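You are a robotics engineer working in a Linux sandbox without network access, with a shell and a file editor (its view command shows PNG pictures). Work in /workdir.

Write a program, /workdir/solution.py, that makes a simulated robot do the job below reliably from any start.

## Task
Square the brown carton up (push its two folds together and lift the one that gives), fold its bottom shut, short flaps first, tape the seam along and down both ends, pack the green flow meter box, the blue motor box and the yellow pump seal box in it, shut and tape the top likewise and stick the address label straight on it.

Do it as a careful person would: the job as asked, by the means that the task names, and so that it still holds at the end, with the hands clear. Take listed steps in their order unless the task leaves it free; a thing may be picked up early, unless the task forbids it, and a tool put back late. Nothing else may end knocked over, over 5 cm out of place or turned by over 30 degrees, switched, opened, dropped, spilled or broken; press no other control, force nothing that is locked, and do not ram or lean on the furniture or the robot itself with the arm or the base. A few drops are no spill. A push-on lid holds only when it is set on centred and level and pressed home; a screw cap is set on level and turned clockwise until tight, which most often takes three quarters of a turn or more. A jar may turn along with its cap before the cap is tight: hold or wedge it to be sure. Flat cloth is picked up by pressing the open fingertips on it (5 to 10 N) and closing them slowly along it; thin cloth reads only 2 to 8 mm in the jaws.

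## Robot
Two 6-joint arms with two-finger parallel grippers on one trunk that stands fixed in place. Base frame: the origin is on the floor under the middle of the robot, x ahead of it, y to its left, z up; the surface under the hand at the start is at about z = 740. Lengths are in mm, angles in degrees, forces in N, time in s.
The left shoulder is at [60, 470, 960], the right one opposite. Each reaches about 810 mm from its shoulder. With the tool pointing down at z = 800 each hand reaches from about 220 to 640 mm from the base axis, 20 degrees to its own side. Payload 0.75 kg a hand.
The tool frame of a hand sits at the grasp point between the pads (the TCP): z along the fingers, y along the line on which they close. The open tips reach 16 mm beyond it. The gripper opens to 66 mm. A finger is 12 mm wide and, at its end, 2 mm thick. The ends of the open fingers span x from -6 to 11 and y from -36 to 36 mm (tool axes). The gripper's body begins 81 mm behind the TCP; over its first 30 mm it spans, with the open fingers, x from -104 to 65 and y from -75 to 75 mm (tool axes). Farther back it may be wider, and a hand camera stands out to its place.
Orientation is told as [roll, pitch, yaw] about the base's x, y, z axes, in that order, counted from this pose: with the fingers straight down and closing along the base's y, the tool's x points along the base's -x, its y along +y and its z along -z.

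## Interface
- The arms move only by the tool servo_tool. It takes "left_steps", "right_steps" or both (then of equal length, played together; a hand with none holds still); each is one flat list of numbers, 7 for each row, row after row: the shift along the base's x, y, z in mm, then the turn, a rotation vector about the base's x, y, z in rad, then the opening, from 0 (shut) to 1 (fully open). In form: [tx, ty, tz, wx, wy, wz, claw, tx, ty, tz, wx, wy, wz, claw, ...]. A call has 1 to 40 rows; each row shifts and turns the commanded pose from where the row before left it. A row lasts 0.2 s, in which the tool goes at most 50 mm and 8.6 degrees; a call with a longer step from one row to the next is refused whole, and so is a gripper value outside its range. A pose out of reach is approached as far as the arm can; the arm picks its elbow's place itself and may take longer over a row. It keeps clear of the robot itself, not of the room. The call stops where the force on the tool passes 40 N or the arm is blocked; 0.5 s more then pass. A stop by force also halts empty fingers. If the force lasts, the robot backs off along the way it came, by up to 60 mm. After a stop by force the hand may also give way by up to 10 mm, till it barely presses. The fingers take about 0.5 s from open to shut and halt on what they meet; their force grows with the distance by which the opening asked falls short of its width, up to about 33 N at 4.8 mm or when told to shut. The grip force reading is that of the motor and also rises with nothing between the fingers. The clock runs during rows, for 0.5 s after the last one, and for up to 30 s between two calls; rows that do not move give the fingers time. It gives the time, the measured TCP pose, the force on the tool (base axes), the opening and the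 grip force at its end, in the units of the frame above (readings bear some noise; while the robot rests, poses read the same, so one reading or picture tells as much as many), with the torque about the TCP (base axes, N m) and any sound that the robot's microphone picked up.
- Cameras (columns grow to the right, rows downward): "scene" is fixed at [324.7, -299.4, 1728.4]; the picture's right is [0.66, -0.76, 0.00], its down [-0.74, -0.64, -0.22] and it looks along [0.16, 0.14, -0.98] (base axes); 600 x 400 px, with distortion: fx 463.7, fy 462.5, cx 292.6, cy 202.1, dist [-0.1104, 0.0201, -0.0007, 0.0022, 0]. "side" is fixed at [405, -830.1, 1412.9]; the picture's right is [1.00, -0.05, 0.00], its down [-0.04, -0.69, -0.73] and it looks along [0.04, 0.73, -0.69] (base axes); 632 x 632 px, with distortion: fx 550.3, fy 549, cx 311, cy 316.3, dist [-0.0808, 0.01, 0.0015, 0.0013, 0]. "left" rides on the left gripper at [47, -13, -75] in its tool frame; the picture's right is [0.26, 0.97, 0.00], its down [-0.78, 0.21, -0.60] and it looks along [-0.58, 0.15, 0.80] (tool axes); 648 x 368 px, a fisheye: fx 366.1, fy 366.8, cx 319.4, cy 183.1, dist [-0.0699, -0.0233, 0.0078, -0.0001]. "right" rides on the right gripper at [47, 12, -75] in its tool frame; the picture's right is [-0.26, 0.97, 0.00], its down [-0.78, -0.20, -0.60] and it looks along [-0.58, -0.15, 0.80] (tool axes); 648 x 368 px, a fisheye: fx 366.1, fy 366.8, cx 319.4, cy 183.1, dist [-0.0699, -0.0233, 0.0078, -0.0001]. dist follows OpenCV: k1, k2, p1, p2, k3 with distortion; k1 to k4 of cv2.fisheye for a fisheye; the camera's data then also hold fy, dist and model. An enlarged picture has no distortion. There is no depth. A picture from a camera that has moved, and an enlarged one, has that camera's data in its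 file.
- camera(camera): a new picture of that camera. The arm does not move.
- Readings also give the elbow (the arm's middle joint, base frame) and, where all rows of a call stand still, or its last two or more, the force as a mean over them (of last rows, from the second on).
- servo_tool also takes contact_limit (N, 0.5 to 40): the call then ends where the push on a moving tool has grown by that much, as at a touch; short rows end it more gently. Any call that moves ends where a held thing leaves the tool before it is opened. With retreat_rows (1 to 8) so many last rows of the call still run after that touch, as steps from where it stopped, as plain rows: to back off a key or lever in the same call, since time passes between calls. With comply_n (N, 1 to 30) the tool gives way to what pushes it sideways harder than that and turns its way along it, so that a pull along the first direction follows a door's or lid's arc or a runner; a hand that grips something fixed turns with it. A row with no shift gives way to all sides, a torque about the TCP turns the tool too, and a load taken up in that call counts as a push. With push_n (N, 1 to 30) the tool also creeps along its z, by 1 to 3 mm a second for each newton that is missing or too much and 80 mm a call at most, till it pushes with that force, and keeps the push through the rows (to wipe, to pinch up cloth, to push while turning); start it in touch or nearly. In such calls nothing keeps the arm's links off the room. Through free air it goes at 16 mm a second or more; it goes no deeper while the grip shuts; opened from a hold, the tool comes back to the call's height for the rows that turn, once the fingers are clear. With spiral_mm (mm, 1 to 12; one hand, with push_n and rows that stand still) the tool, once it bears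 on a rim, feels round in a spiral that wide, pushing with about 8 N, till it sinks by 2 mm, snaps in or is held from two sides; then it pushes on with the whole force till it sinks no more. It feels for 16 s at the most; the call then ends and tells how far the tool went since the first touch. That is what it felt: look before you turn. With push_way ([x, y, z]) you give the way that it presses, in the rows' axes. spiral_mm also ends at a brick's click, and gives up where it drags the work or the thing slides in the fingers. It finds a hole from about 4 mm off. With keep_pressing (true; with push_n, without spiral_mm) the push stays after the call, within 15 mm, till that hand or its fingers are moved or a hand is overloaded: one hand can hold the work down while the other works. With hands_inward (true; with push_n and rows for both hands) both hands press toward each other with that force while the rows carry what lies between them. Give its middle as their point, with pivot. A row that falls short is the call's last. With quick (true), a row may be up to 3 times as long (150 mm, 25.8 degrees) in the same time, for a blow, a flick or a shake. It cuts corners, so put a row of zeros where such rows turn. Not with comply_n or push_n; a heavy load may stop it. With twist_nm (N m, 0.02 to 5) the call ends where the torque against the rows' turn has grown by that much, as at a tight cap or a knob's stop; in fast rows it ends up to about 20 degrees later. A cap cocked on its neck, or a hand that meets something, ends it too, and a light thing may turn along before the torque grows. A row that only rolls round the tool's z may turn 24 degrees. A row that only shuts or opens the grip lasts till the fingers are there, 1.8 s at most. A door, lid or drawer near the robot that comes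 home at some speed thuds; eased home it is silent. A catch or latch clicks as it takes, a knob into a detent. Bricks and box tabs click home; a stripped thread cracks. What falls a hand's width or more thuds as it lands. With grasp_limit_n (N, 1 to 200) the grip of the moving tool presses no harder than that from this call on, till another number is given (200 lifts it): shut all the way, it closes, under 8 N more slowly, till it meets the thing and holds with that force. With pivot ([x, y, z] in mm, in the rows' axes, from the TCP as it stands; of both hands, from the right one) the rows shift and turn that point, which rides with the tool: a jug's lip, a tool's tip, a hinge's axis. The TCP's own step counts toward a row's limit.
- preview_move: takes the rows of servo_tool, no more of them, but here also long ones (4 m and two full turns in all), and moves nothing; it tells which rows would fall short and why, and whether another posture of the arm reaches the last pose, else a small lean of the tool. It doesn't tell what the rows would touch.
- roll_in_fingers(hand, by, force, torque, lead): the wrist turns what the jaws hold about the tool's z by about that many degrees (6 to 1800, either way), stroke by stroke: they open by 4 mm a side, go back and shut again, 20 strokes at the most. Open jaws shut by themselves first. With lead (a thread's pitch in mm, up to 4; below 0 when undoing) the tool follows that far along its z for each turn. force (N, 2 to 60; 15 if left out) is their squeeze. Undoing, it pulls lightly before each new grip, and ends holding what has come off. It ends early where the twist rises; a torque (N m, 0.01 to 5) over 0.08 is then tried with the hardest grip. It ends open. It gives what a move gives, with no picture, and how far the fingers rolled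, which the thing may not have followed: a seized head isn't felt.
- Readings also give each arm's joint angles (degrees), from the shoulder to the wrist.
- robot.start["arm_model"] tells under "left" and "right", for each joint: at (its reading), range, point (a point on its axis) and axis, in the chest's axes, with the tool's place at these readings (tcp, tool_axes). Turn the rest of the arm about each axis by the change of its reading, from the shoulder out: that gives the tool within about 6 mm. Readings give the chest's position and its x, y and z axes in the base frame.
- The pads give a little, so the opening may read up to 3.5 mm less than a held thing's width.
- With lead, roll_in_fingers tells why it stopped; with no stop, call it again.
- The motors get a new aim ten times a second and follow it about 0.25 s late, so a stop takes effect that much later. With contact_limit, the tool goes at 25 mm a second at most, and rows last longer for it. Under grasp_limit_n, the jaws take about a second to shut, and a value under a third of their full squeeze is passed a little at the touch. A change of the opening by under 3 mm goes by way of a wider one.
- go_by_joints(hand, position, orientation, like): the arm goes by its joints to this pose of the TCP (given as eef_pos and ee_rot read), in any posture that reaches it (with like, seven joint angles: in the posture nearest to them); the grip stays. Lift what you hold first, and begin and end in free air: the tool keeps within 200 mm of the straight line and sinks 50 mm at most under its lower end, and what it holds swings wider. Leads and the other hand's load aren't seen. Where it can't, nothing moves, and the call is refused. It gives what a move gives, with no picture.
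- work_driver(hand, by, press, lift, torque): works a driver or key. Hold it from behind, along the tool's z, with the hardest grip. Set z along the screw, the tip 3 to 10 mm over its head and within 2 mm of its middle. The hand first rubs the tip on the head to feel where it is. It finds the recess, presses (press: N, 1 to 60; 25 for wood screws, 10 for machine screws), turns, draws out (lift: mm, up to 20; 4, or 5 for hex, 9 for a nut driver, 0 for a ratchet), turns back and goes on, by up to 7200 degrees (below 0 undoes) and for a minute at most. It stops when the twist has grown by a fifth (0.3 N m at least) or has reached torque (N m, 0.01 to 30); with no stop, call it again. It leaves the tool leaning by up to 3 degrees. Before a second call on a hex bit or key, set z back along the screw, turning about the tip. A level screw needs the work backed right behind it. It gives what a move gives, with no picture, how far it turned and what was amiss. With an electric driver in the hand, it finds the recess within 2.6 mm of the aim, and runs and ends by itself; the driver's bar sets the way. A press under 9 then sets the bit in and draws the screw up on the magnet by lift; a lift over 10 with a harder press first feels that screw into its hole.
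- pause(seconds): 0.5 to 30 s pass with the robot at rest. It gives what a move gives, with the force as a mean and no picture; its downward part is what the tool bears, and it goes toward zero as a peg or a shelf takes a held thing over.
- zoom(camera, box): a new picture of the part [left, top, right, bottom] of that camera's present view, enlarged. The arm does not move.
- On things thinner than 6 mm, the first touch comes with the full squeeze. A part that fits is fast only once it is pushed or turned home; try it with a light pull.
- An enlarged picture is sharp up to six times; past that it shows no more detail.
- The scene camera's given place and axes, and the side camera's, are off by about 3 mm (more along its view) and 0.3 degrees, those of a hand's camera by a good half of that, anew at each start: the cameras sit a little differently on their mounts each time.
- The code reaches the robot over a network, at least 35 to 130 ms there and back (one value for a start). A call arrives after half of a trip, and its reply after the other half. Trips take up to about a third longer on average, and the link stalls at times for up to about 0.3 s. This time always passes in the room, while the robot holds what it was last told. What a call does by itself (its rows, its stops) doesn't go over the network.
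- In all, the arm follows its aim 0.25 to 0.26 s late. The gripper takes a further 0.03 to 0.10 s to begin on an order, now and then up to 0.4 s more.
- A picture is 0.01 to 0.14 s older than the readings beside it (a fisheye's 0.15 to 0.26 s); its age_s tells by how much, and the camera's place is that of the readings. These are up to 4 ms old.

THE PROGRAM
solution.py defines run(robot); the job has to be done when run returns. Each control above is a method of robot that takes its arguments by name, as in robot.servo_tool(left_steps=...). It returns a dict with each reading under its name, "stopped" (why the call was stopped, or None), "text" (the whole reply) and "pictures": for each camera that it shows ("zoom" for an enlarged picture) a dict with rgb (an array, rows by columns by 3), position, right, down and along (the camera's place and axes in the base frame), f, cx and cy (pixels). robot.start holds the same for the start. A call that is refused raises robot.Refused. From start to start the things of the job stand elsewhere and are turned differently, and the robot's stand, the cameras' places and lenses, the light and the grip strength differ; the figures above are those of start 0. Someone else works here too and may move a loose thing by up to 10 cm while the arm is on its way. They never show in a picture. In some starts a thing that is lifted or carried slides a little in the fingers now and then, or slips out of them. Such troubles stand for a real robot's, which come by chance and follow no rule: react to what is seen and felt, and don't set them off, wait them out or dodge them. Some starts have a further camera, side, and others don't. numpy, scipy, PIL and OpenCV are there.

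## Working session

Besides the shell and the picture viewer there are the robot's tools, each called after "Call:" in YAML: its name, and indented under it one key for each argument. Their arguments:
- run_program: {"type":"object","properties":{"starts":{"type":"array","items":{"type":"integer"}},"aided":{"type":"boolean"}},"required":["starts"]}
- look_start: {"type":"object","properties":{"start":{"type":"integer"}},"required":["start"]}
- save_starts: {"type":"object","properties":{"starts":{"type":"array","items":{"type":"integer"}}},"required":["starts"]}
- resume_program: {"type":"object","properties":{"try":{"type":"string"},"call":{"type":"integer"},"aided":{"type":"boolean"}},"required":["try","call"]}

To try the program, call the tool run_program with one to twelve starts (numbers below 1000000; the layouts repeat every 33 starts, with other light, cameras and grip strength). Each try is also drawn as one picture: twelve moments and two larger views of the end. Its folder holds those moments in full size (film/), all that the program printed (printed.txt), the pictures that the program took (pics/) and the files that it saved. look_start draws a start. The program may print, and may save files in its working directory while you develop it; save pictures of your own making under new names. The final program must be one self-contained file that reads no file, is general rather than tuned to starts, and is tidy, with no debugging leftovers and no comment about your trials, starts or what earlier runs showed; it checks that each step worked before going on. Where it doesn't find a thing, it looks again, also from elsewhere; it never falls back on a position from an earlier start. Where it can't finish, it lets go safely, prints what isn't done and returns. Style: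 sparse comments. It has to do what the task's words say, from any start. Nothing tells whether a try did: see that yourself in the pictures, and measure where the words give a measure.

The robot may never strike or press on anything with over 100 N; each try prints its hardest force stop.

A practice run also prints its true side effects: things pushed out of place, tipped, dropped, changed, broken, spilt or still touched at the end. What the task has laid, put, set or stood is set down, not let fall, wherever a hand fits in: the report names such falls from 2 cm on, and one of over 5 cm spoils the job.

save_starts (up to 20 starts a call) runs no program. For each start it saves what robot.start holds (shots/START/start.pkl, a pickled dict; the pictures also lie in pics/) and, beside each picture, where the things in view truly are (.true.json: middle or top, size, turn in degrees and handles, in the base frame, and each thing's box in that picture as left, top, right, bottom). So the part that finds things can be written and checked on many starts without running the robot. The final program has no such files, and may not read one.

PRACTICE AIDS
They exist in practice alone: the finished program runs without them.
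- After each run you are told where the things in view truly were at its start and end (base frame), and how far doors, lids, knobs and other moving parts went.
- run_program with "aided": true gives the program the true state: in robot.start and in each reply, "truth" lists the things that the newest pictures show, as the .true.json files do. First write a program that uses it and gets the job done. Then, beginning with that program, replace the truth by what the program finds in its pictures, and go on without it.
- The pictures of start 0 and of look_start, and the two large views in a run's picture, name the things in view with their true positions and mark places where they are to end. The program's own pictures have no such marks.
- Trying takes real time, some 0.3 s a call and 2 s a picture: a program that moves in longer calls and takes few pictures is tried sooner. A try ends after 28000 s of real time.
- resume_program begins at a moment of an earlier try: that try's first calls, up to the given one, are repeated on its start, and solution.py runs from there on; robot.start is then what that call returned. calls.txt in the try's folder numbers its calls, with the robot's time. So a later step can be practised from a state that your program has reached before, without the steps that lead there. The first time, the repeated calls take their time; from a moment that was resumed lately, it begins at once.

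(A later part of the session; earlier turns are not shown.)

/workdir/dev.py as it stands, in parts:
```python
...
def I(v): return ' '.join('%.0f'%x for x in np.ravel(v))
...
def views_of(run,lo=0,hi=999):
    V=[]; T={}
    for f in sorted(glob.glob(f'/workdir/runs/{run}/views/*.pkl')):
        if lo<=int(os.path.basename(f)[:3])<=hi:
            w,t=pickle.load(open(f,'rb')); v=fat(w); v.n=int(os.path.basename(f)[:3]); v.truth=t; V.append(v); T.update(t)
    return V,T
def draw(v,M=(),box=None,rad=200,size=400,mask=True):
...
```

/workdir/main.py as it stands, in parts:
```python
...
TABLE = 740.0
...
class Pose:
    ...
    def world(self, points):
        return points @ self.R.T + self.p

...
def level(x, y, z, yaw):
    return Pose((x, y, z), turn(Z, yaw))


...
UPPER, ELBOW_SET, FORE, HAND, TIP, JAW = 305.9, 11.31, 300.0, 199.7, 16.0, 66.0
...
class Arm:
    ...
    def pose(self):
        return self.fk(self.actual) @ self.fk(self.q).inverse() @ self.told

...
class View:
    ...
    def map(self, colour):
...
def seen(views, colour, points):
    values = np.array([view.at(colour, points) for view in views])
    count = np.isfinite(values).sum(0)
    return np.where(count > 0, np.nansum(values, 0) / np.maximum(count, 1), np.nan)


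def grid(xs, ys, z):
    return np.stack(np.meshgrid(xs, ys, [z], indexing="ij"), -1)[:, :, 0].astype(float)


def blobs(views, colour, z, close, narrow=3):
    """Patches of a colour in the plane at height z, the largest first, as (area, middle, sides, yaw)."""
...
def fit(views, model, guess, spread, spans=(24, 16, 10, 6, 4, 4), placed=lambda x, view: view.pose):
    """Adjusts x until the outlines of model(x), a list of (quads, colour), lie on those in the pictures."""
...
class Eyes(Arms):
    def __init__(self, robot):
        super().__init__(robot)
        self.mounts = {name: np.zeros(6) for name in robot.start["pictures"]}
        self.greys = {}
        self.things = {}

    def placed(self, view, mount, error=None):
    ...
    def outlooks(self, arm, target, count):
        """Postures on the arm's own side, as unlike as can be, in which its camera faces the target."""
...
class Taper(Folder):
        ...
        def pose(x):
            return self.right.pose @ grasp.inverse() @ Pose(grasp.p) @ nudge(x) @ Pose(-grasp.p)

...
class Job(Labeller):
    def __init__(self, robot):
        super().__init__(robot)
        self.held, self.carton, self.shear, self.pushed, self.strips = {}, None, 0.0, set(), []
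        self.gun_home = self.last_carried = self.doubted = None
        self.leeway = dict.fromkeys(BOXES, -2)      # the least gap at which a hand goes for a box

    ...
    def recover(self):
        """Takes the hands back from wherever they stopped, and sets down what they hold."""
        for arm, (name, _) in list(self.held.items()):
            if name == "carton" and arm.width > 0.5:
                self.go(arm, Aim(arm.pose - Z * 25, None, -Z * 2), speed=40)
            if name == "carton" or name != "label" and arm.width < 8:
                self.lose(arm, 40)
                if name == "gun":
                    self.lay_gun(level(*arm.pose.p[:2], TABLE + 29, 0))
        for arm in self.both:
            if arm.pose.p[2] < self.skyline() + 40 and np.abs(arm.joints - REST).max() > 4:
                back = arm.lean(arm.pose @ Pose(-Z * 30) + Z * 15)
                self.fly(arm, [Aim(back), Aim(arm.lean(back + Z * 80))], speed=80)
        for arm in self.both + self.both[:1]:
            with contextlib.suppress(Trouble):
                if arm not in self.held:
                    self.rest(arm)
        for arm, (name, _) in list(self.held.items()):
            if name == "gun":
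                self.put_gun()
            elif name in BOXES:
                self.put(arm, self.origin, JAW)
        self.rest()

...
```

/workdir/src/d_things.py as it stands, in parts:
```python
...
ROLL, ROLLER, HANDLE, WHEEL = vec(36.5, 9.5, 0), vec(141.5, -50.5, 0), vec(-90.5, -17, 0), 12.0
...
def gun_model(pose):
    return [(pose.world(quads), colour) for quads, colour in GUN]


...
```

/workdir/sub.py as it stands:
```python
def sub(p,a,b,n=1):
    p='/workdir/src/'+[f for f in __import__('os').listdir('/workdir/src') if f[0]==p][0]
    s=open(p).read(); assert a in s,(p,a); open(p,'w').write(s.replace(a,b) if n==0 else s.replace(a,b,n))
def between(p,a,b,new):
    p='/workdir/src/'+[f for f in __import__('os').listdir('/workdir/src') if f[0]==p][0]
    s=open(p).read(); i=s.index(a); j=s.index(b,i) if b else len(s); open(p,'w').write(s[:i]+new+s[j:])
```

```bash
cd /workdir && cat src/c_sight.py
```

```text
# ---------------------------------------------------------------- pictures

# hue, its tolerance, and the strengths of colour between which a pixel begins to count and counts fully
COLOURS = {"brown": (-58, 15, 0, 0.37), "tape": (-59, 12, 0.44, 0.68), "yellow": (-82, 13, 0, 0.8),
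           "green": (-147, 28, 0, 0.7), "blue": (133, 25, 0, 0.55), "red": (-6, 22, 0, 0.75)}
RIM = np.linspace(0, 1, 11)[:, None]
Fit = namedtuple("Fit", "x share length")


def camera_pose(picture):
    return Pose(picture["position"], axes(vec(*picture["along"]), vec(*picture["down"])))


def ramp(value, low, high):
    return np.clip((value - low) / (high - low), 0, 1)


def sample(image, uv):
    uv = uv.astype(np.float32)
    return cv2.remap(image, uv[..., 0], uv[..., 1], cv2.INTER_LINEAR, borderValue=np.nan)


def grey_of(rgb):
    """The colour cast and the brightness of the grey that fills most of a picture."""
    p = rgb.reshape(-1, 3)[::7] + 8.0
    tint, cast = np.log(p[:, ::2] / p[:, 1:2]), np.zeros(2)
    for radius in (0.2, 0.12, 0.08, 0.05):
        grey = (p[:, 1] > 50) & (p.max(1) < 250) & (np.linalg.norm(tint - cast, axis=1) < radius)
        if grey.sum() < 50:
            return cast, np.median(p[:, 1])
        cast = np.median(tint[grey], 0)
    return cast, np.percentile(p[grey, 1], 60)


class View:
    def __init__(self, name, picture, grey=None):
        self.name, self.data, self.told = name, picture, camera_pose(picture)
        self.pose, self.grey, self.maps = self.told, grey or grey_of(picture["rgb"]), {}
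        p = cv2.GaussianBlur(picture["rgb"].astype(np.float32), (0, 0), 0.7) + 8
        tint = np.log(p[..., ::2] / p[..., 1:2]) - self.grey[0]
        self.hue, self.strength = np.degrees(np.arctan2(tint[..., 1], tint[..., 0])), np.linalg.norm(tint, axis=-1)
        self.redness, self.light = tint[..., 0].astype(np.float32), (p[..., 1] / self.grey[1]).astype(np.float32)
        self.clear = np.ones_like(self.light)

    def map(self, colour):
        if colour not in self.maps:
            if colour == "white":
                m = ramp(self.light, 1.1, 1.7) * ramp(self.strength, 0.3, 0.15)
            else:
                hue, tolerance, low, high = COLOURS[colour]
                m = ramp(self.strength, low, high) * ramp(np.abs(wrap(self.hue - hue)), tolerance + 4, tolerance - 4)
            if colour in BOXES:
                printed = np.maximum(m, self.map("white") * cv2.dilate(m, np.ones((25, 25))))
                m = cv2.morphologyEx(printed, cv2.MORPH_CLOSE, np.ones((5, 5)))
            self.maps[colour] = m.astype(np.float32)
        return self.maps[colour]

    def project(self, points, pose=None):
        q, d = (pose or self.pose).local(points), self.data
        r = np.hypot(q[..., 0], q[..., 1]) + 1e-9
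        angle = np.arctan2(r, q[..., 2])
        if d.get("model") == "fisheye":
            t = np.minimum(angle, 1.25)
            out = t * np.polyval([*d["dist"][::-1], 1], t * t) + angle - t
        else:
            out = np.tan(np.minimum(angle, 1.0))
        x, y = q[..., 0] / r * out, q[..., 1] / r * out
        if d.get("model") == "radial":
            k1, k2, p1, p2, k3 = d["dist"]
            s = np.polyval([k3, k2, k1, 1], out ** 2)
            x, y = (x * s + 2 * p1 * x * y + p2 * (out ** 2 + 2 * x * x),
                    y * s + 2 * p2 * x * y + p1 * (out ** 2 + 2 * y * y))
        return np.stack([d["cx"] + d["f"] * x, d["cy"] + d.get("fy", d["f"]) * y], -1)

    def hide(self, points):
        points = points[self.pose.local(points)[:, 2] > 15]
        if len(points) > 2:
            hull = cv2.convexHull(self.project(points).astype(np.int32))
            cv2.fillConvexPoly(self.clear, hull, 0)
            cv2.polylines(self.clear, [hull], True, 0, 5)

    def of(self, image, points):
        """The image's values at these points; nan where they are not in sight."""
        uv = self.project(points)
        return np.where(sample(self.clear, uv) > 0.5, sample(image, uv), np.nan)

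    def at(self, colour, points):
        return self.of(self.map(colour), points)


def seen(views, colour, points):
    values = np.array([view.at(colour, points) for view in views])
    count = np.isfinite(values).sum(0)
    return np.where(count > 0, np.nansum(values, 0) / np.maximum(count, 1), np.nan)


def grid(xs, ys, z):
    return np.stack(np.meshgrid(xs, ys, [z], indexing="ij"), -1)[:, :, 0].astype(float)


def blobs(views, colour, z, close, narrow=3):
    """Patches of a colour in the plane at height z, the largest first, as (area, middle, sides, yaw)."""
    points = grid(np.arange(190, 730, 3), np.arange(-850, 520, 3), z)
    mask = (np.nan_to_num(seen(views, colour, points)) > 0.55).astype(np.uint8)
    mask = cv2.morphologyEx(mask, cv2.MORPH_CLOSE, np.ones((close, close), np.uint8))
    mask = cv2.morphologyEx(mask, cv2.MORPH_OPEN, np.ones((narrow, narrow), np.uint8))
    found = []
    for contour in cv2.findContours(mask, cv2.RETR_EXTERNAL, cv2.CHAIN_APPROX_NONE)[0]:
        middle, sides, yaw = cv2.minAreaRect(points[contour[:, 0, 1], contour[:, 0, 0], :2].astype(np.float32))
        found.append((cv2.contourArea(contour) * 9, middle, sorted(sides)[::-1], yaw + 90 * (sides[1] > sides[0])))
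    return sorted(found, reverse=True)


def rims(quads):
    return quads[:, :, None] * (1 - RIM) + np.roll(quads, -1, 1)[:, :, None] * RIM


def outline(view, pose, quads, colour, span):
    """Matches a model's outline with the nearest border of its colour, within span millimetres."""
    points = rims(quads)
    uv = view.project(points, pose)
    mask = np.zeros_like(view.light)
    for polygon in uv.reshape(len(quads), -1, 2):
        cv2.fillPoly(mask, [(polygon * 8).astype(np.int32)], 1, shift=3)
    along = np.gradient(uv, axis=2)
    length = np.linalg.norm(along, axis=-1) + 1e-9
    normal = along[..., ::-1] * (1, -1) / length[..., None]
    normal *= np.sign(((uv - uv.mean((1, 2), keepdims=True)) * normal).sum(-1))[..., None]
    scale = np.linalg.norm(points - pose.p, axis=-1).ravel() / view.data["f"]
    uv, normal = uv.reshape(-1, 2), normal.reshape(-1, 2)
    across = uv[:, None] + normal[:, None] * vec(-2.5, 2.2)[:, None]
    inside, outside = sample(mask, across).T
    usable = (inside > 0.5) & (outside < 0.3) & (sample(view.clear, across).min(1) > 0.5)
    i = np.flatnonzero(usable & np.tile((RIM[:, 0] > 0) & (RIM[:, 0] < 1), len(quads) * 4))
    if not len(i):
        return None
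    step, k = np.maximum(0.5, span / scale[i] / 12), np.arange(-12, 13)
    line = uv[i, None] + normal[i, None] * (np.arange(-16, 17) * step[:, None])[..., None]
    shade = sample(view.map(colour), line)
    drop = np.nan_to_num(sum(shade[:, 4 - j:29 - j] - shade[:, 4 + j:29 + j] for j in range(1, 5)) / 4)
    drop = np.maximum(drop, 0) * (sample(view.clear, line)[:, 6:31] > 0.5)
    best = np.argmax(drop * (1 - (k / 17) ** 2), 1)
    top = drop[np.arange(len(i)), best]
    peak = np.maximum(drop - 0.6 * top[:, None], 0) * (np.abs(np.arange(25) - best[:, None]) < 4) + 1e-9 * (k == 0)
    border = uv[i] + normal[i] * (peak @ k / peak.sum(1) * step)[:, None]
    return i, normal[i] * scale[i, None], border, ramp(top, 0.2, 0.45), length.ravel()[i] * scale[i]


def fit(views, model, guess, spread, spans=(24, 16, 10, 6, 4, 4), placed=lambda x, view: view.pose):
    """Adjusts x until the outlines of model(x), a list of (quads, colour), lie on those in the pictures."""
    n, blur = len(guess), np.eye(len(views)) * 0.5      # pixels by which colours may spread in each picture
    guess, spread, state = np.array(guess, float), np.array(spread, float), np.zeros(n + len(views))
    for span in spans:
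        trials = guess + (state[:n] + np.eye(n + 1, n, -1) * 0.02) * spread
        models = [[(rims(quads).reshape(-1, 3), quads, colour) for quads, colour in model(t)] for t in trials]
        matches = []
        for view, spreading in zip(views, blur):
            poses = [placed(t, view) for t in trials]
            for part, (_, quads, colour) in enumerate(models[0]):
                match = outline(view, poses[0], quads, colour, span)
                if match:
                    i, normal, border, weight, length = match
                    local = np.array([pose.local(m[part][0][i]) for pose, m in zip(poses, models)])
                    errors = ((view.project(local, Pose(NONE)) - border) * normal).sum(-1)
                    growth = np.outer(spreading, np.linalg.norm(normal, axis=1))
                    matches.append(np.vstack([errors[0] + state[n:] @ growth, weight, length,
                                              (errors[1:] - errors[0]) / 0.02, growth]))
        if not matches:
            return Fit(trials[0], 0.0, 0.0)
        (start, weight, length), slope = np.split(np.hstack(matches), [3])
        step, soft = np.zeros(len(state)), span / 3.5
        for _ in range(5):
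            error = start + step @ slope
            weighted = slope * weight * length / 8 / (1 + (error / soft) ** 2) ** 2 / max(soft, 1.5) ** 2
            step = np.linalg.solve(weighted @ slope.T + np.eye(len(state)), -weighted @ start - state)
        state += step
    good = length @ ((weight > 0.3) & (np.abs(error) < 3))
    return Fit(guess + state[:n] * spread, good / length.sum(), good)
```

```bash
cd /workdir && sed -n 1,88p src/d_things.py | grep -n -i "gun\|ROLL\|HANDLE" ; cat > t74.py <<'EOF'
from dev import *
V,T=views_of('094_start248',255,262)
print([(v.n,v.name) for v in V])
G=level(497,-589,769,-3)
ims=[]
for v in V[:5]:
    ims.append(draw(v,gun_model(G),box=G.p,rad=230,size=400))
    print(v.n,v.name,I(v.pose.p),[(round(a),I(m),I(s)) for a,m,s,_ in blobs([v],'red',TABLE+56,3)[:4]])
    f=fit([v],lambda x: gun_model(level(x[0],x[1],769,x[2])),(497,-589,-3),(20,20,15)); print('   ',f, np.nansum(seen([v],'red',G.world(grid(np.arange(-140,-35,10),[HANDLE[1]],14)))))
ims+= [cv2.resize(cv2.cvtColor((v.map('red')*255).astype(np.uint8),cv2.COLOR_GRAY2BGR),(400,400)) for v in V[:3]]
cv2.imwrite('v/s.png',np.vstack([np.hstack(ims[:4]),np.hstack(ims[4:8])]))
V0,_=views_of('094_start248',0,60)
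print([(v.n,v.name) for v in V0])
EOF
./py t74.py
```

```text
10:ROLL, ROLLER, HANDLE, WHEEL = vec(36.5, 9.5, 0), vec(141.5, -50.5, 0), vec(-90.5, -17, 0), 12.0
58:GUN = [(disc(ROLL + Z * 26, 36, 2), "red"), (cuboid((125, 24, 28), HANDLE), "red"),
59:       (np.vstack([disc(ROLL, 53, 50), disc(ROLLER, WHEEL, 50), WEB]), "tape")]
61:# the gun on its wrong face, its back or its roller; how far and over which edge it is tipped toward its right face
66:FLAT_GUN = Lie(Pose(NONE), 0, 0)
69:def gun_model(pose):
70:    return [(pose.world(quads), colour) for quads, colour in GUN]
[(255, 'scene'), (256, 'side'), (258, 'right'), (260, 'right'), (262, 'right')]
255 scene 56 645 1149 [(2786, '344 -509', '115 29')]
    Fit(x=array([ 506.76, -585.98,   -3.92]), share=np.float64(0.07252036327153441), length=np.float64(169.7703974378519)) 2.38727156072855
256 side 155 -43 1761 [(1935, '546 -561', '69 39')]
    Fit(x=array([ 508.78, -590.95,    4.42]), share=np.float64(0.7508656209227381), length=np.float64(700.6235233639661)) 0.0
258 right 230 -411 1162 []
    Fit(x=array([ 497., -589.,   -3.]), share=np.float64(0.0), length=np.float64(0.0)) 0.0
260 right 430 -288 1157 []
    Fit(x=array([ 497.23, -589.07,   -2.41]), share=np.float64(0.06097422302636785), length=np.float64(21.731959594511455)) 0.0
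262 right 529 -411 1162 []
    Fit(x=array([ 497., -589.,   -3.]), share=np.float64(0.0), length=np.float64(0.0)) 0.0
[(2, 'scene'), (3, 'side'), (4, 'scene'), (5, 'side'), (8, 'left'), (9, 'right'), (12, 'left'), (13, 'right'), (16, 'left'), (17, 'right'), (20, 'left'), (21, 'right'), (25, 'left'), (26, 'right'), (29, 'left'), (30, 'right'), (33, 'left'), (34, 'right'), (36, 'scene'), (37, 'side'), (38, 'scene'), (39, 'side'), (40, 'scene'), (41, 'side'), (42, 'scene'), (43, 'side'), (44, 'scene'), (45, 'side'), (46, 'scene'), (47, 'side'), (49, 'scene'), (50, 'side'), (51, 'scene'), (52, 'side'), (53, 'scene'), (54, 'side'), (56, 'scene'), (57, 'side'), (58, 'left')]
```

View /workdir/v/s.png

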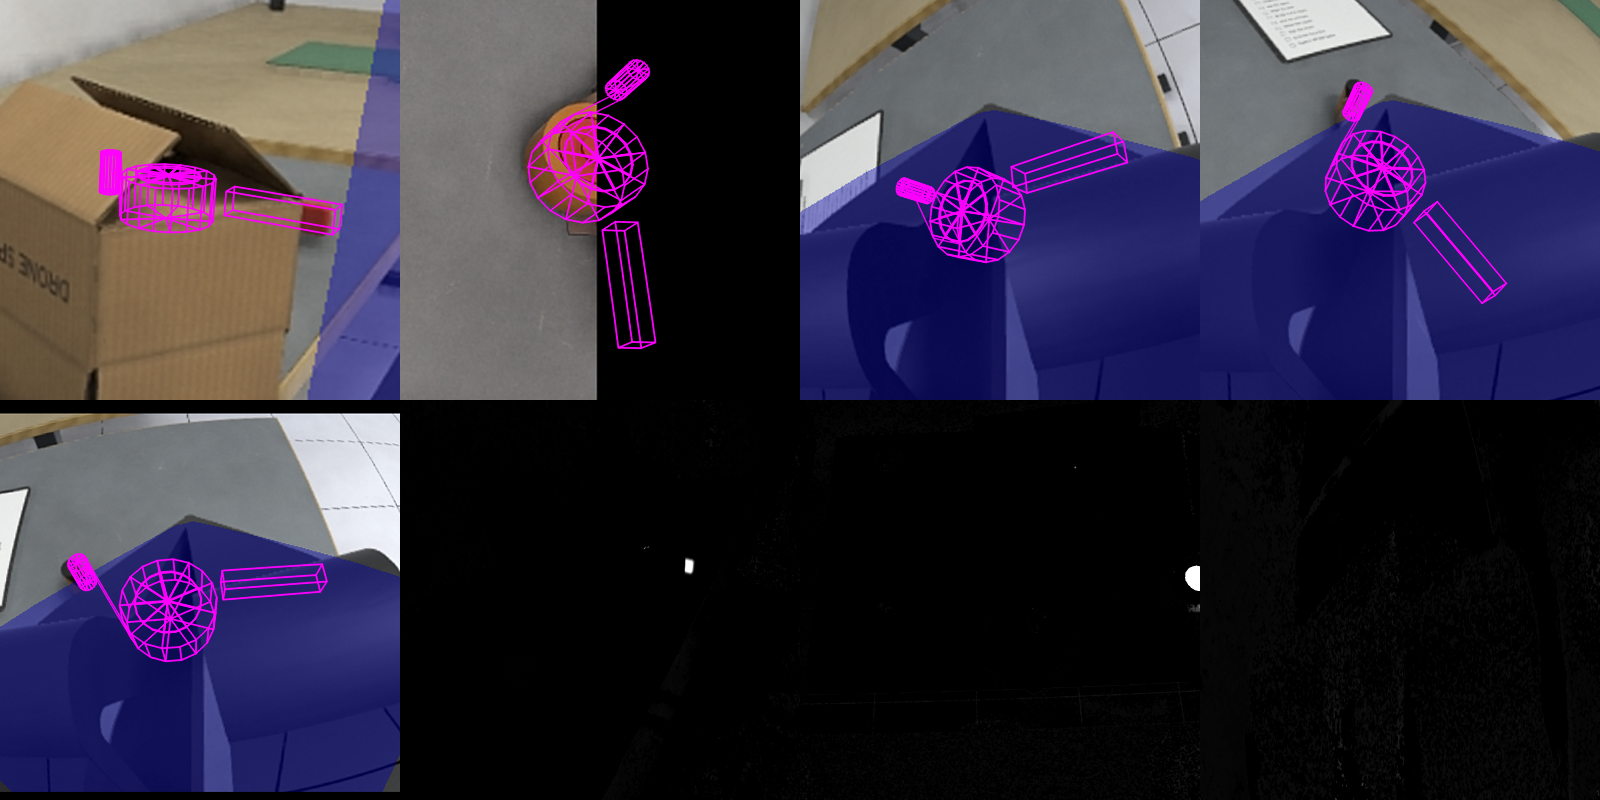

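```bash
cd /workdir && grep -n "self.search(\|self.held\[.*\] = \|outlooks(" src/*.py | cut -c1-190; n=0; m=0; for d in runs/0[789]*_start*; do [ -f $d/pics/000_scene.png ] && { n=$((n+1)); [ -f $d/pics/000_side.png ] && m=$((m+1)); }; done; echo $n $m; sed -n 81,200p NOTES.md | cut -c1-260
```

```text
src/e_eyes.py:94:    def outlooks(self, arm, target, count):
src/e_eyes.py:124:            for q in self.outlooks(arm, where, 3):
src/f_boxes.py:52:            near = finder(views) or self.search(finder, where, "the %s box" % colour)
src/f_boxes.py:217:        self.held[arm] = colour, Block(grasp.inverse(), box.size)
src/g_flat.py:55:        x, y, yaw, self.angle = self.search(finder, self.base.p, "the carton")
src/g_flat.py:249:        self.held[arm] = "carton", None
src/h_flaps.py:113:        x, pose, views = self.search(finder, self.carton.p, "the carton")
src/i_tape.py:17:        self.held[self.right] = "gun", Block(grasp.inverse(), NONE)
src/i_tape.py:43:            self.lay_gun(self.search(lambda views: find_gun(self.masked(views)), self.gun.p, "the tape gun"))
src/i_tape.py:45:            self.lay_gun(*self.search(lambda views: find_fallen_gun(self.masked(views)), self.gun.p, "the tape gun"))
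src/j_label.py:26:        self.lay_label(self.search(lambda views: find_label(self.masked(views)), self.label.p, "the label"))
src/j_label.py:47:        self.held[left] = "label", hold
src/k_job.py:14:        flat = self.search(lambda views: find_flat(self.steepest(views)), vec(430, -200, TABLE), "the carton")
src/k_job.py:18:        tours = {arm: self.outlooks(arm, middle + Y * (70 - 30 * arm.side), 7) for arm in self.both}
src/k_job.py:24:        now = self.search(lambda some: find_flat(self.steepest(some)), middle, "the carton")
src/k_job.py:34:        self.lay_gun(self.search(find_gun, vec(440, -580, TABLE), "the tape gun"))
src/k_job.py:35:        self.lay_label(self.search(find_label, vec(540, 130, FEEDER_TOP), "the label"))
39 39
```

```bash
cd /workdir && cat src/h_flaps.py
```

```text
# ---------------------------------------------------------------- the flaps

PIVOT = 23.0     # the carton is turned over about a line this far below the middle of its walls


def short_flap(box, side, angle, force=0, gap=0, up=0):
    """Shut fingertips on the near (side -1) or far (side 1) short flap."""
    inward, reach = -box.u * side, np.interp(angle, (0, 90, 140), (64, 56, 38))
    lean = np.interp(angle, (0, 60, 110), (-5, 5, 15)) if side > 0 else np.interp(angle, (90, 120), (25, 15))
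    normal = Z * sin(angle) - inward * cos(angle)
    point = box(LONG * side, 12 * side, SHORT_HINGE + up) + (inward * sin(angle) + Z * cos(angle)) * reach
    return tips(point + normal * (CARD + 2 + gap), turn(np.cross(inward, Z), lean) @ down(box.yaw + 90 * side, 14), 0,
                -normal * force)


def over_shorts(box, up, force=0):
    return tips(box(0, -23, SHORT_HINGE + up), down(box.yaw + 79, 8), JAW, -Z * force)


def flap_edge(box, side, angle, push=0, press=0, up=0, back=0):
    """The slanted side of level fingers on the edge of the left (side 1) or right (side -1) long flap."""
    R = down(box.yaw + (-56 if side > 0 else 116), np.interp(angle, (0, 45, 62), (98, 88, 78)))
    point = box(-36 * side, (SHORT + back - FLAP * sin(angle)) * side, LONG_HINGE + FLAP * cos(angle) + CARD * sin(angle) + up)
    return tips(point + R @ (-14, 0, 25), R, 0, -box.v * side * push - Z * press)


def long_flap(box, side, angle, push=0, press=0, gap=0, up=0, along=28):
    """Shut fingertips on the face of a long flap."""
    normal = box.v * side * cos(angle) + Z * sin(angle)
    point = box(-along * side, (SHORT - 62 * sin(angle)) * side, LONG_HINGE + 62 * cos(angle) + up) + normal * (CARD + 4 + gap)
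    R = down(box.yaw - 56, 47) if side > 0 else down(box.yaw + 95, 36)
    return tips(point, R, 0, -box.v * side * push - Z * press)


def on_longs(where, box, *step, **place):
    return dict(left=where(box, 1, *step, **place), right=where(box, -1, *step, **place))


def over_seam(box, up=0, width=None, force=0, aside=0):
    """A fingertip on either long flap."""
    return tips(box(-45, aside - 4, LONG_HINGE + CARD + 4 + up), down(box.yaw - 27, 42), width, -Z * force)


def beside_seam(box, up=0, force=0, aside=0):
    return tips(box(5, 52 + aside, LONG_HINGE + CARD + 4 + up), down(box.yaw - 66, 50), 20, -Z * force)


def inside_flap(box, side, angle, push=0, press=0, gap=0, up=0):
    """Shut fingers against the inner side of a long flap's edge."""
    R = down(box.yaw - 48, 42 + angle / 5) if side > 0 else down(box.yaw + 85, 30 + angle / 10)
    point = box(0, (SHORT + FLAP * sin(angle) - 13 - gap) * side, LONG_HINGE + FLAP * cos(angle) + up)
    return tips(point + R[:, 2] * 20, R, 0, box.v * side * push - Z * press)


def squeeze(box, angle, up, force=0, gap=0):
    """Both hands on the long walls: the left's shut tips are a pivot, the right's open ones turn the carton."""
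    roll, middle = turn(box.v, 25 - angle), box(0, 0, up - PIVOT)
    R = turn(roll @ box.u, -25 * cos(angle)) @ roll @ axes(box.v, box.u)
    return dict(left=tips(middle + box.v * (SHORT + CARD + 4 + gap), down(box.yaw - 60, 50), 0, -box.v * force),
                right=tips(middle - box.v * (SHORT + CARD + 2 + gap), R, JAW, box.v * force))


class Folder(Opener):
    def stand(self, pose, flaps):
        self.carton, self.flaps = pose, tuple(flaps)
        points = pose.local(pose.world(carton(0, flaps, (None,) * 4).reshape(-1, 3)))
        low, high = np.r_[points.min(0)[:2], TABLE - pose.p[2]], points.max(0)
        body = Block(pose @ Pose(Z * (low[2] + LONG_HINGE) / 2), (2 * END, 2 * (SHORT + CARD), LONG_HINGE - low[2]))
        self.things["carton"] = Cluster(pose @ Pose((low + high) / 2), high - low, panels(pose, flaps, True)[1::2] + [body])

    def fit_carton(self, views):
        """The best fit of the standing carton: where and as it was, else with other flaps, else in another place."""
        lower, height = ((90,) * 4, TABLE + TOP) if self.upright else ((0,) * 4, TABLE + LONG_HINGE + FLAP)

        def model(x):
            return [(level(x[0], x[1], height, x[2]).world(carton(x[3], x[4:], lower)), "brown")]

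        def fitted(guess):
            return fit(views, model, guess, (20, 20, 8, 2, 4, 4, 4, 4), (40, 28, 18, 12, 7, 4, 4))

        def better(old, guesses):
            new = max(map(fitted, guesses), key=lambda f: f.share, default=old)
            return new if new.share > old.share + 0.03 else old

        found = fitted((*self.carton.p[:2], self.carton.yaw, self.shear, *self.flaps))
        if found.share < 0.6:
            places = brown_places(views, height + 40, self.carton.yaw)
            found = better(found, [(*place, self.shear, *self.flaps) for place in places])
        rests = (-28, 0) if self.upright else (0, 30, 52)
        for flaps in ([4, 6], [4], [6], [5], [7]):
            pushed = ("short" if flaps[0] % 2 else "long") in self.pushed
            if found.share < 0.82 and (pushed or self.upright) and all(self.outlined(i - 4) for i in flaps):
                angles = (0, 80) if flaps[0] % 2 else rests
                found = better(found, [np.where(np.isin(range(8), flaps), angle, found.x) for angle in angles])
        return found, level(*found.x[:2], height, wrap(found.x[2] - SEAM, 180) + SEAM)

    def outlined(self, flap):
        """Whether the carton's outline tells this flap's angle. Over the carton's own bottom it doesn't."""
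        return flap % 2 == 0 and self.flaps[flap] < 16 if self.upright else min(self.flaps) < 88

    def uncovered(self, flap, views):
        """Whether a box shows where the flap should lie over it."""
        a, b, _, c = self.carton.world(carton(0, self.flaps, (None,) * 4)[2 * flap + 1])
        points = grid(np.arange(12, norm(b - a) - 12, 4), np.arange(8, FLAP - 12, 4), 1) @ vec(unit(b - a), unit(c - a), a)
        return (np.fmax.reduce([view.at(colour, points) for view in views for colour in BOXES]) > 0.5).sum() > 24

    def see_carton(self):
        def finder(views):
            found, pose = self.fit_carton(views)
            return (found.x, pose, views) if found.share > 0.62 and found.length > 300 else None

        x, pose, views = self.search(finder, self.carton.p, "the carton")
        flaps = [x[4 + i] if self.outlined(i) else self.flaps[i] for i in range(4)]
        self.shear = x[3]
        self.stand(pose, np.roll(flaps, 2 * (abs(wrap(pose.yaw - x[2])) > 90)))
        if self.upright:
            self.stand(pose, [0 if 25 < angle < 88 and self.uncovered(i, self.steepest(views)) else angle
                              for i, angle in enumerate(self.flaps)])

    def stand_up(self):
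        for _ in range(4):
            self.rest()
            if self.carton is not None:
                if self.fit_carton(self.look())[0].share > 0.66:
                    return
                self.carton = None
            self.square_up()
            self.lift_by_flap()
        raise Trouble("the carton does not stand")

    def approach(self, **aims):
        """Takes the hands to the carton, and makes sure that it is still there."""
        self.travel(**aims)
        found, pose = self.fit_carton(self.look())
        if found.length > 200 and (found.share < 0.5 or norm(pose.p - self.carton.p) > 14):
            raise Trouble("the carton has moved")

    def settle(self):
        """Looks at the carton with the hands at rest, and takes it to the work place if it has strayed."""
        for _ in range(3):
            self.rest()
            self.see_carton()
            box, up = self.carton, 2 * PIVOT * self.upright
            goal = Pose((*self.work.p[:2], box.p[2]), self.work.R)
            if norm(box.p - goal.p) < 22 and abs(box.yaw - goal.yaw) < 9:
                return
            self.approach(**squeeze(box, 184, up + 40, gap=60))
            self.glide(**squeeze(box, 184, up, gap=14), within=3)
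            self.move(**series([squeeze(box, 184, up), squeeze(box, 184, up, 11)]), speed=40)
            lift = 4 if self.upright else 18
            self.move(**series([squeeze(box.toward(goal, t), 184, up + lift, 11) for t in np.linspace(0, 1, 4)]), speed=35)
            self.move(**series([squeeze(goal, 184, up - 2, 11), squeeze(goal, 184, up)]), speed=40)
            self.glide(**series([squeeze(goal, 184, up, gap=15), squeeze(goal, 184, up + 30, gap=45)]), speed=80)
            self.stand(goal, self.flaps)
        raise Trouble("the carton does not stay at the work place")

    def fold_shorts(self):
        """Overbends both short flaps at once. False if they are blocked."""
        box, (left, right), last = self.carton, self.both, 128 if self.upright else 140

        def both(angle, force=0, **place):
            return dict(left=short_flap(box, -1, angle, force, **place), right=short_flap(box, 1, angle, force, **place))

        self.approach(**both(0, gap=25, up=60))
        self.glide(**both(0, gap=18), within=3)
        self.pushed.add("short")
        for angle, force in ((0, 1.5), (15, 4), (35, 4.5), (60, 4.5), (90, 5), (115, 6), (last, 7)):
            self.move(**both(angle, force), speed=70)
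            if angle < 40 and norm(left.pose.p - right.pose.p) > norm(left.goal.p - right.goal.p) + 18:
                self.glide(**series([both(0, gap=18), both(0, gap=25, up=60)]))
                return False
        self.wait(6)
        self.move(**series([both(115, 2), both(90, gap=30)]), speed=100)
        self.glide(**both(90, gap=115))
        self.stand(box, (self.flaps[0], 80, self.flaps[2], 80))
        return True

    def crease_longs(self):
        """Bends the long flaps in by their edges, the first while the right hand holds the short ones down."""
        box, (left, right) = self.carton, self.both
        steps = ((0, 0, 1), (8, 2.5, 4), (18, 2.5, 4), (30, 2, 4), (42, 2, 4), (52, 1.5, 4.5), (62, 1, 4.5))
        self.approach(left=flap_edge(box, 1, 0, up=50, back=30))
        self.send(right, over_shorts(box, 115))
        self.glide(flap_edge(box, 1, 0, up=15), over_shorts(box, 40), within=3)
        self.pushed.add("long")
        self.go(right, over_shorts(box, -1, 3), speed=60)
        for step in steps[:5]:
            self.go(left, flap_edge(box, 1, *step), speed=60)
        self.fly(right, [Aim(over_shorts(box, 115).pose - box.v * 10), Aim(over_shorts(box, 130).pose - box.v * 80)])
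        for step in steps[5:]:
            self.go(left, flap_edge(box, 1, *step), speed=60)
        self.stand(box, (32, 86, *self.flaps[2:]))
        self.fly(right, [flap_edge(box, -1, 0, up=50, back=20), flap_edge(box, -1, 0, up=15)], within=3)
        for step in steps:
            self.go(right, flap_edge(box, -1, *step), speed=60)
        self.wait(2)
        self.glide(**series([on_longs(flap_edge, box, 38, up=5), on_longs(flap_edge, box, 28, up=22, back=10),
                             on_longs(long_flap, box, 30, gap=35, up=25)]), speed=100)
        self.stand(box, (32, 86, 32, 86))

    def press_longs(self):
        box = self.carton
        self.glide(**on_longs(long_flap, box, 32, gap=15), within=3)
        for step in ((32, 1, 1), (44, 1.5, 2), (56, 2, 4), (68, 1.5, 6), (80, 1, 6.5), (90, 0, 7.5)):
            self.move(**on_longs(long_flap, box, *step), speed=60)
        self.wait(3)
        self.glide(**series([on_longs(long_flap, box, 65), on_longs(long_flap, box, 45, gap=25),
                             on_longs(long_flap, box, 30, gap=45, up=20)]), speed=90)
        self.stand(box, (52, 86, 52, 86))

    def shut(self):
        """Folds the short flaps, then the long ones, from whatever state they are in."""
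        for _ in range(9):
            self.settle()
            longs, shorts = self.flaps[::2], self.flaps[1::2]
            if min(longs) > 42 and (min(shorts) > 50 or not self.upright):
                return
            if min(longs) < -14:
                self.unsplay()
            elif min(shorts) < 50 and max(longs) < 16:
                if not self.fold_shorts():
                    self.settle()
                    self.splay()
            elif min(shorts) < 50 and self.upright:
                break
            elif min(longs) < 20:
                self.crease_longs()
                self.press_longs()
            else:
                self.approach(**on_longs(long_flap, self.carton, 30, gap=45, up=25))
                self.press_longs()
        raise Trouble("the flaps do not stay folded")

    def roll_over(self):
        box, drop = self.carton, FLAP - CARD - 2 * PIVOT
        self.approach(**squeeze(box, 0, 40, gap=60))
        self.glide(**squeeze(box, 0, 0, gap=14), within=3)
        self.move(**series([squeeze(box, 0, 0), squeeze(box, 0, 0, 12)]), speed=40)
        for angle, up in ((0, 25), (10, 50), (45, 66), (90, 66), (135, 58), (170, 28), (184, -8), (184, -drop - 2)):
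            self.move(**squeeze(box, angle, up, 12), speed=45, rate=33)
        self.move(**squeeze(box, 184, -drop))
        self.glide(**series([squeeze(box, 184, -drop, gap=15), squeeze(box, 184, 0, gap=45)]), speed=80)
        self.shear = -self.shear
        self.stand(box + Z * (CARD - FLAP), (0, 0, 0, 0))

    def splay(self):
        """Bends the long flaps outward, so that a hand fits between them."""
        box = self.carton

        def both(*step, **place):
            return on_longs(inside_flap, box, *step, **place)

        self.approach(**both(0, gap=10, up=55))
        self.glide(**both(0, gap=12), within=3)
        for step in ((0, 1, 0), (12, 4, 2), (28, 4, 3), (44, 3, 3), (52, 2.5, 3)):
            self.move(**both(*step), speed=60)
        self.glide(**series([both(28, gap=10), both(20, gap=10, up=60)]), speed=100)
        self.stand(box, (-28, 0, -28, 0))

    def unsplay(self):
        box = self.carton

        def both(*step, **place):
            return on_longs(long_flap, box, *step, along=0, **place)

        start = min(self.flaps[0], self.flaps[2])
        self.approach(**both(start, gap=45, up=20))
        self.glide(**both(start, gap=18), within=3)
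        for step in ((start, 1), (-10, 3), (7.5, 3.5, 1)):
            self.move(**both(*step), speed=60)
        self.glide(**series([both(-5, gap=15), both(-5, gap=40, up=40)]), speed=100)
        self.stand(box, (0, 0, 0, 0))
```

```bash
cd /workdir && cat > t75.py <<'EOF'
from dev import *
V,T=views_of('094_start248',0,35)
V=[v for v in V if v.name=='right'][:2]+[v for v in views_of('094_start248',255,262)[0] if v.name=='right'][:2]
ims=[draw(v) for v in V]
cv2.imwrite('v/s.png',np.vstack([np.hstack(ims[:2]),np.hstack(ims[2:4])]))
EOF
./py t75.py
```

```text
(no output)
```

View /workdir/v/s.png

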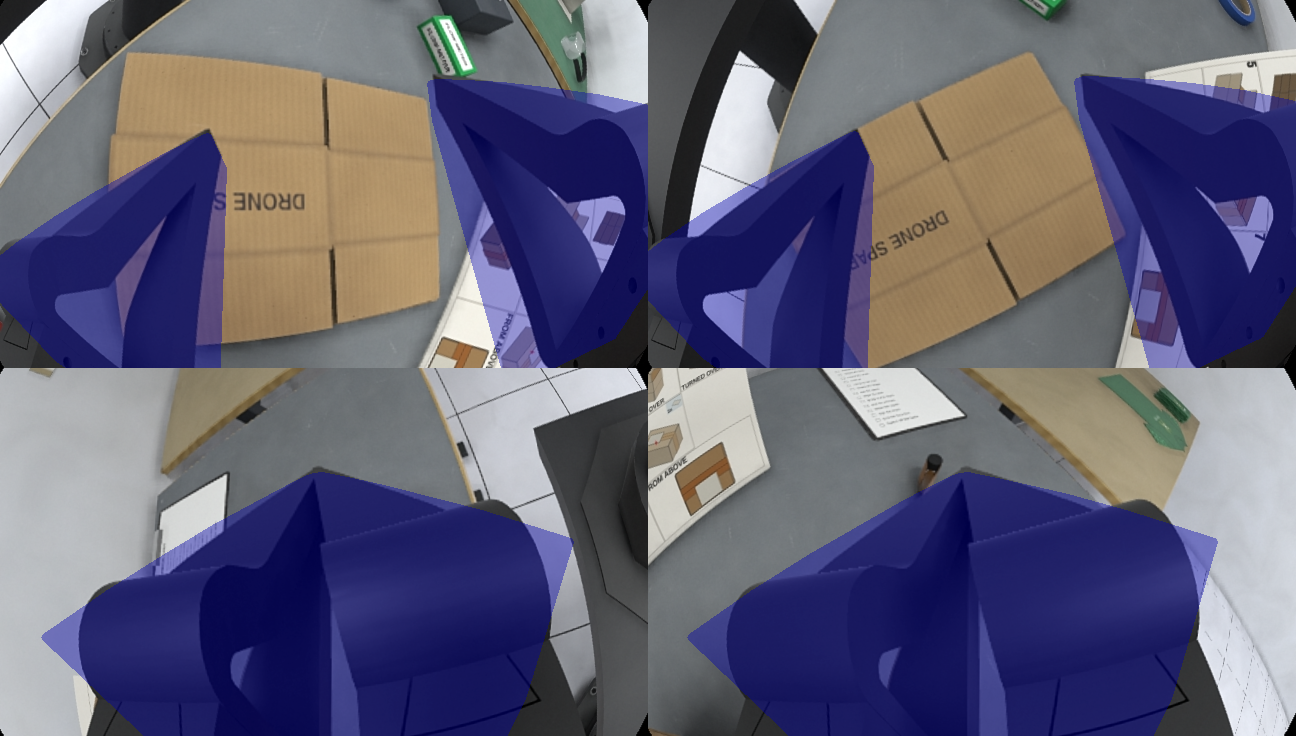

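```bash
cd /workdir && cat > e4.py <<'EOF'
from sub import *
sub('e','''        self.things = {}
''','''        self.things, self.held = {}, {}
''')
sub('k','self.held, self.carton, self.shear, self.pushed, self.strips = {}, None, 0.0, set(), []','self.carton, self.shear, self.pushed, self.strips = None, 0.0, set(), []')
sub('e','''            for q in self.outlooks(arm, where, 3):
''','''            if arm not in self.held:
                arm.opening = JAW       # shut fingers cover the middle of the picture
            for q in self.outlooks(arm, where, 3):
''')
EOF
./py e4.py && ./mk && cp main.py solution.py
for d in runs/094_*; do echo "$d: $(grep -E '^  (rips|stuck [TF]|taped)' $d/log.txt | tr -d '\n' | sed 's/  rips / /g; s/  stuck / S:/g; s/  taped / T:/g') search:$(grep -c ' search:' $d/log.txt) $(grep -E 'STOP' $d/log.txt | cut -d' ' -f2,3 | tr '\n' ';')"; done; grep -B14 -A12 TROUBLE runs/094_start240/log.txt | cut -c1-130
```

```text
runs/094_start231:  [0] [2] [9] [2] S:True T:True T:True T:False [0, 0] [2] [8] [2] S:True T:True search:0 
runs/094_start232:  [0] [2] [8] [2] S:True T:True T:True T:False [0, 0] [1, 2] [10] [2] S:True T:True search:0 
runs/094_start233:  [0] [2] [10] [1] S:True T:True T:True T:False [0, 0] [2] [9] [2] S:True T:True search:0 
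runs/094_start235:  [0] [2] [10] [2] S:True T:True T:True T:False [0, 0] [1, 2] [8] [2] S:True T:True search:0 564s put:1159;
runs/094_start238:  [0] [2] [10] [2] S:True T:True T:True T:False [0, 0] [2] [9] [1, 1] S:True T:True search:0 
runs/094_start240:  [0] [2] [10] [2] S:True T:True T:True T:False [0, 0] [2] [10] [2] S:True T:True search:0 
runs/094_start242:  [0] [2] [10] [1] S:True T:True T:True T:False [0, 0] [1, 2] [10] [1, 1] S:True T:True search:0 
runs/094_start245:  [0] [2] [9] [2] S:True T:True T:True T:False [0, 0] [2] [10] [1, 1] S:True T:True search:0 
runs/094_start248:  search:45 
runs/094_start251:  [0] [2] [9] [2] S:True T:True T:True T:False [0, 0] [2] [9] [2] S:True T:True search:0 
runs/094_start252:  [0] [2] [10] [1] S:True T:True T:True T:False [0, 0] [1, 2] [10] [1, 1] S:True T:True search:2 657s put:1159;726s put:1159;
runs/094_start255:  [0] [2] [10] [1] S:True T:True T:True T:False [0, 0] [2] [10] [1, 1] S:True T:True search:0 
#308 478s splay:1770 L 441 -20 901 e -2 1 -2 r1 w0 f9 F 2 3 -3 | R 315 -227 900 e -1 -1 4 r1 w0 f10 F -2 -3 -3 | c 373 -126 792 y-
#309 479s splay:1770 L 445 -13 892 e -2 1 -3 r1 w0 f7 F 1 2 -3 | R 311 -234 891 e -1 -0 5 r1 w0 f8 F -1 -2 -3 | c 373 -126 792 y-3
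#310 481s splay:1771 L 421 -53 978 e 1 0 -5 r0 w0 f7 | R 335 -194 978 e 1 1 5 r1 w0 f6 | c 373 -126 792 y-32 t90 bb=90 bt=-25 fb=9
#311 486s settle:1655 L 318 590 1044 e -4 -0 4 r1 w0 f10 | R 318 -590 1044 e -2 1 -2 r0 w0 f4 | C 416 -57 792 y-32 bt=-25 
  fit finder 0.88 2047 377 -125 -31 -1 -29 1 -25 -0 0.0s | C 416 -57 792 y-32 bt=-25
#316 493s pick:1139 R 347 98 924 e -5 3 1 r0 w66 f15 | c 373 -126 792 y-32 t90 bb=90 bt=-25 fb=90 ft=-28 lb=90 lw=90 
#320 499s carry:1189 R 318 -590 1044 e 4 -2 -1 r0 w66 f8 | C 416 -57 792 y-32 bt=-25 
#323 506s pick:1139 R 347 98 924 e -4 2 2 r1 w66 f11 | c 373 -126 792 y-32 t90 bb=90 bt=-25 fb=90 ft=-28 lb=90 lw=90 
#327 508s pick:1144 R 376 118 804 e 10 -2 9 r1 w66 f7 | C 401 -87 792 y-29 bb=90 fb=90 ft=-58 lb=90 lw=90 rb=90 
#328 509s pick:1144 R 376 118 804 e -4 -2 -9 r1 w66 f5 | C 400 -91 792 y-27 bb=90 fb=90 ft=-27 lb=90 lw=90 rb=90 
#329 510s pick:1144 R 376 118 804 e -3 0 -5 r0 w66 f7 | C 400 -91 792 y-27 bb=90 fb=90 ft=-27 lb=90 lw=90 rb=90 
#330 511s pick:1145 R 376 118 774 e 3 1 9 r1 w66 f11 | C 400 -91 792 y-27 bb=90 fb=90 ft=-27 lb=90 lw=90 rb=90 
#331 512s pick:1146 R 376 118 774 e 4 1 8 r1 w47 f9 | C 400 -91 792 y-27 bb=90 fb=90 ft=-27 lb=90 lw=90 rb=90 
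#332 513s pick:1153 R 376 118 809 e 1 -3 -2 r0 w47 f18 | C 400 -91 792 y-27 bb=90 fb=90 ft=-27 lb=90 lw=90 rb=90 
TROUBLE Trouble('the right hand has no free way to [ 411. -112.  994.]') pack_all:2257 pack:1248 carry:1182 put:1159
#335 516s recover:2271 R 363 104 925 e -0 2 2 r0 w47 f6 | C 400 -91 792 y-27 bb=90 bt=-24 fb=90 ft=-27 lb=90 lw=90 rb=90 
#336 520s put:1159 R 376 118 809 e 2 1 4 r1 w47 f5 | C 400 -91 792 y-27 bb=90 fb=90 ft=-27 lb=90 lw=90 rb=90 
#337 520s put:1160 R 376 118 809 e 2 -0 1 r0 w47 f3 | C 400 -91 792 y-27 bb=90 fb=90 ft=-27 lb=90 lw=90 rb=90 
#338 522s put:1161 R 376 118 774 e 1 1 8 r1 w47 f14 F 0 0 -2 | C 400 -91 792 y-27 bb=90 fb=90 ft=-27 lb=90 lw=90 rb=90 
#339 523s release:1167 R 376 118 774 e -1 -2 -0 r1 w66 f10 F 0 0 -2 | C 400 -91 792 y-27 bb=90 fb=90 ft=-27 lb=90 lw=90 rb=90 
#340 524s put:1164 R 376 118 834 e -1 -1 -0 r1 w66 f6 | C 400 -91 792 y-27 bb=90 fb=90 ft=-27 lb=90 lw=90 rb=90 
#341 530s recover:2281 R 318 -590 1044 e -1 3 2 r0 w66 f8 | c 364 -168 792 y-31 t90 bt=-24 
  fit finder 0.81 1808 368 -165 -30 -0 -26 0 -24 -1 0.3s | c 364 -168 792 y-31 t90 bt=-24
#344 537s approach:1647 L 443 -25 867 e -1 -1 3 r0 w0 f13 | R 290 -304 863 e -1 -2 -1 r1 w66 f5 | c 364 -168 792 y-31 t90 bb=90 bt
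  fit approach 0.85 1483 368 -165 -30 -1 -26 0 -28 -0 0.3s | c 364 -168 792 y-31 t90 bb=90 bt=-24 fb=90 ft=-26 lb=90 lw=90
#347 539s settle:1662 L 420 -65 827 e 1 2 -1 r0 w0 f13 | R 313 -265 823 e 1 1 1 r1 w66 f7 | c 364 -168 792 y-31 t90 bb=90 bt=-24 f
#348 540s settle:1663 L 413 -77 827 e -3 -3 6 r1 w0 f13 F -6 -10 0 | R 320 -253 823 e 0 1 3 r1 w66 f17 F 6 10 0 | c 362 -170 796 y
```

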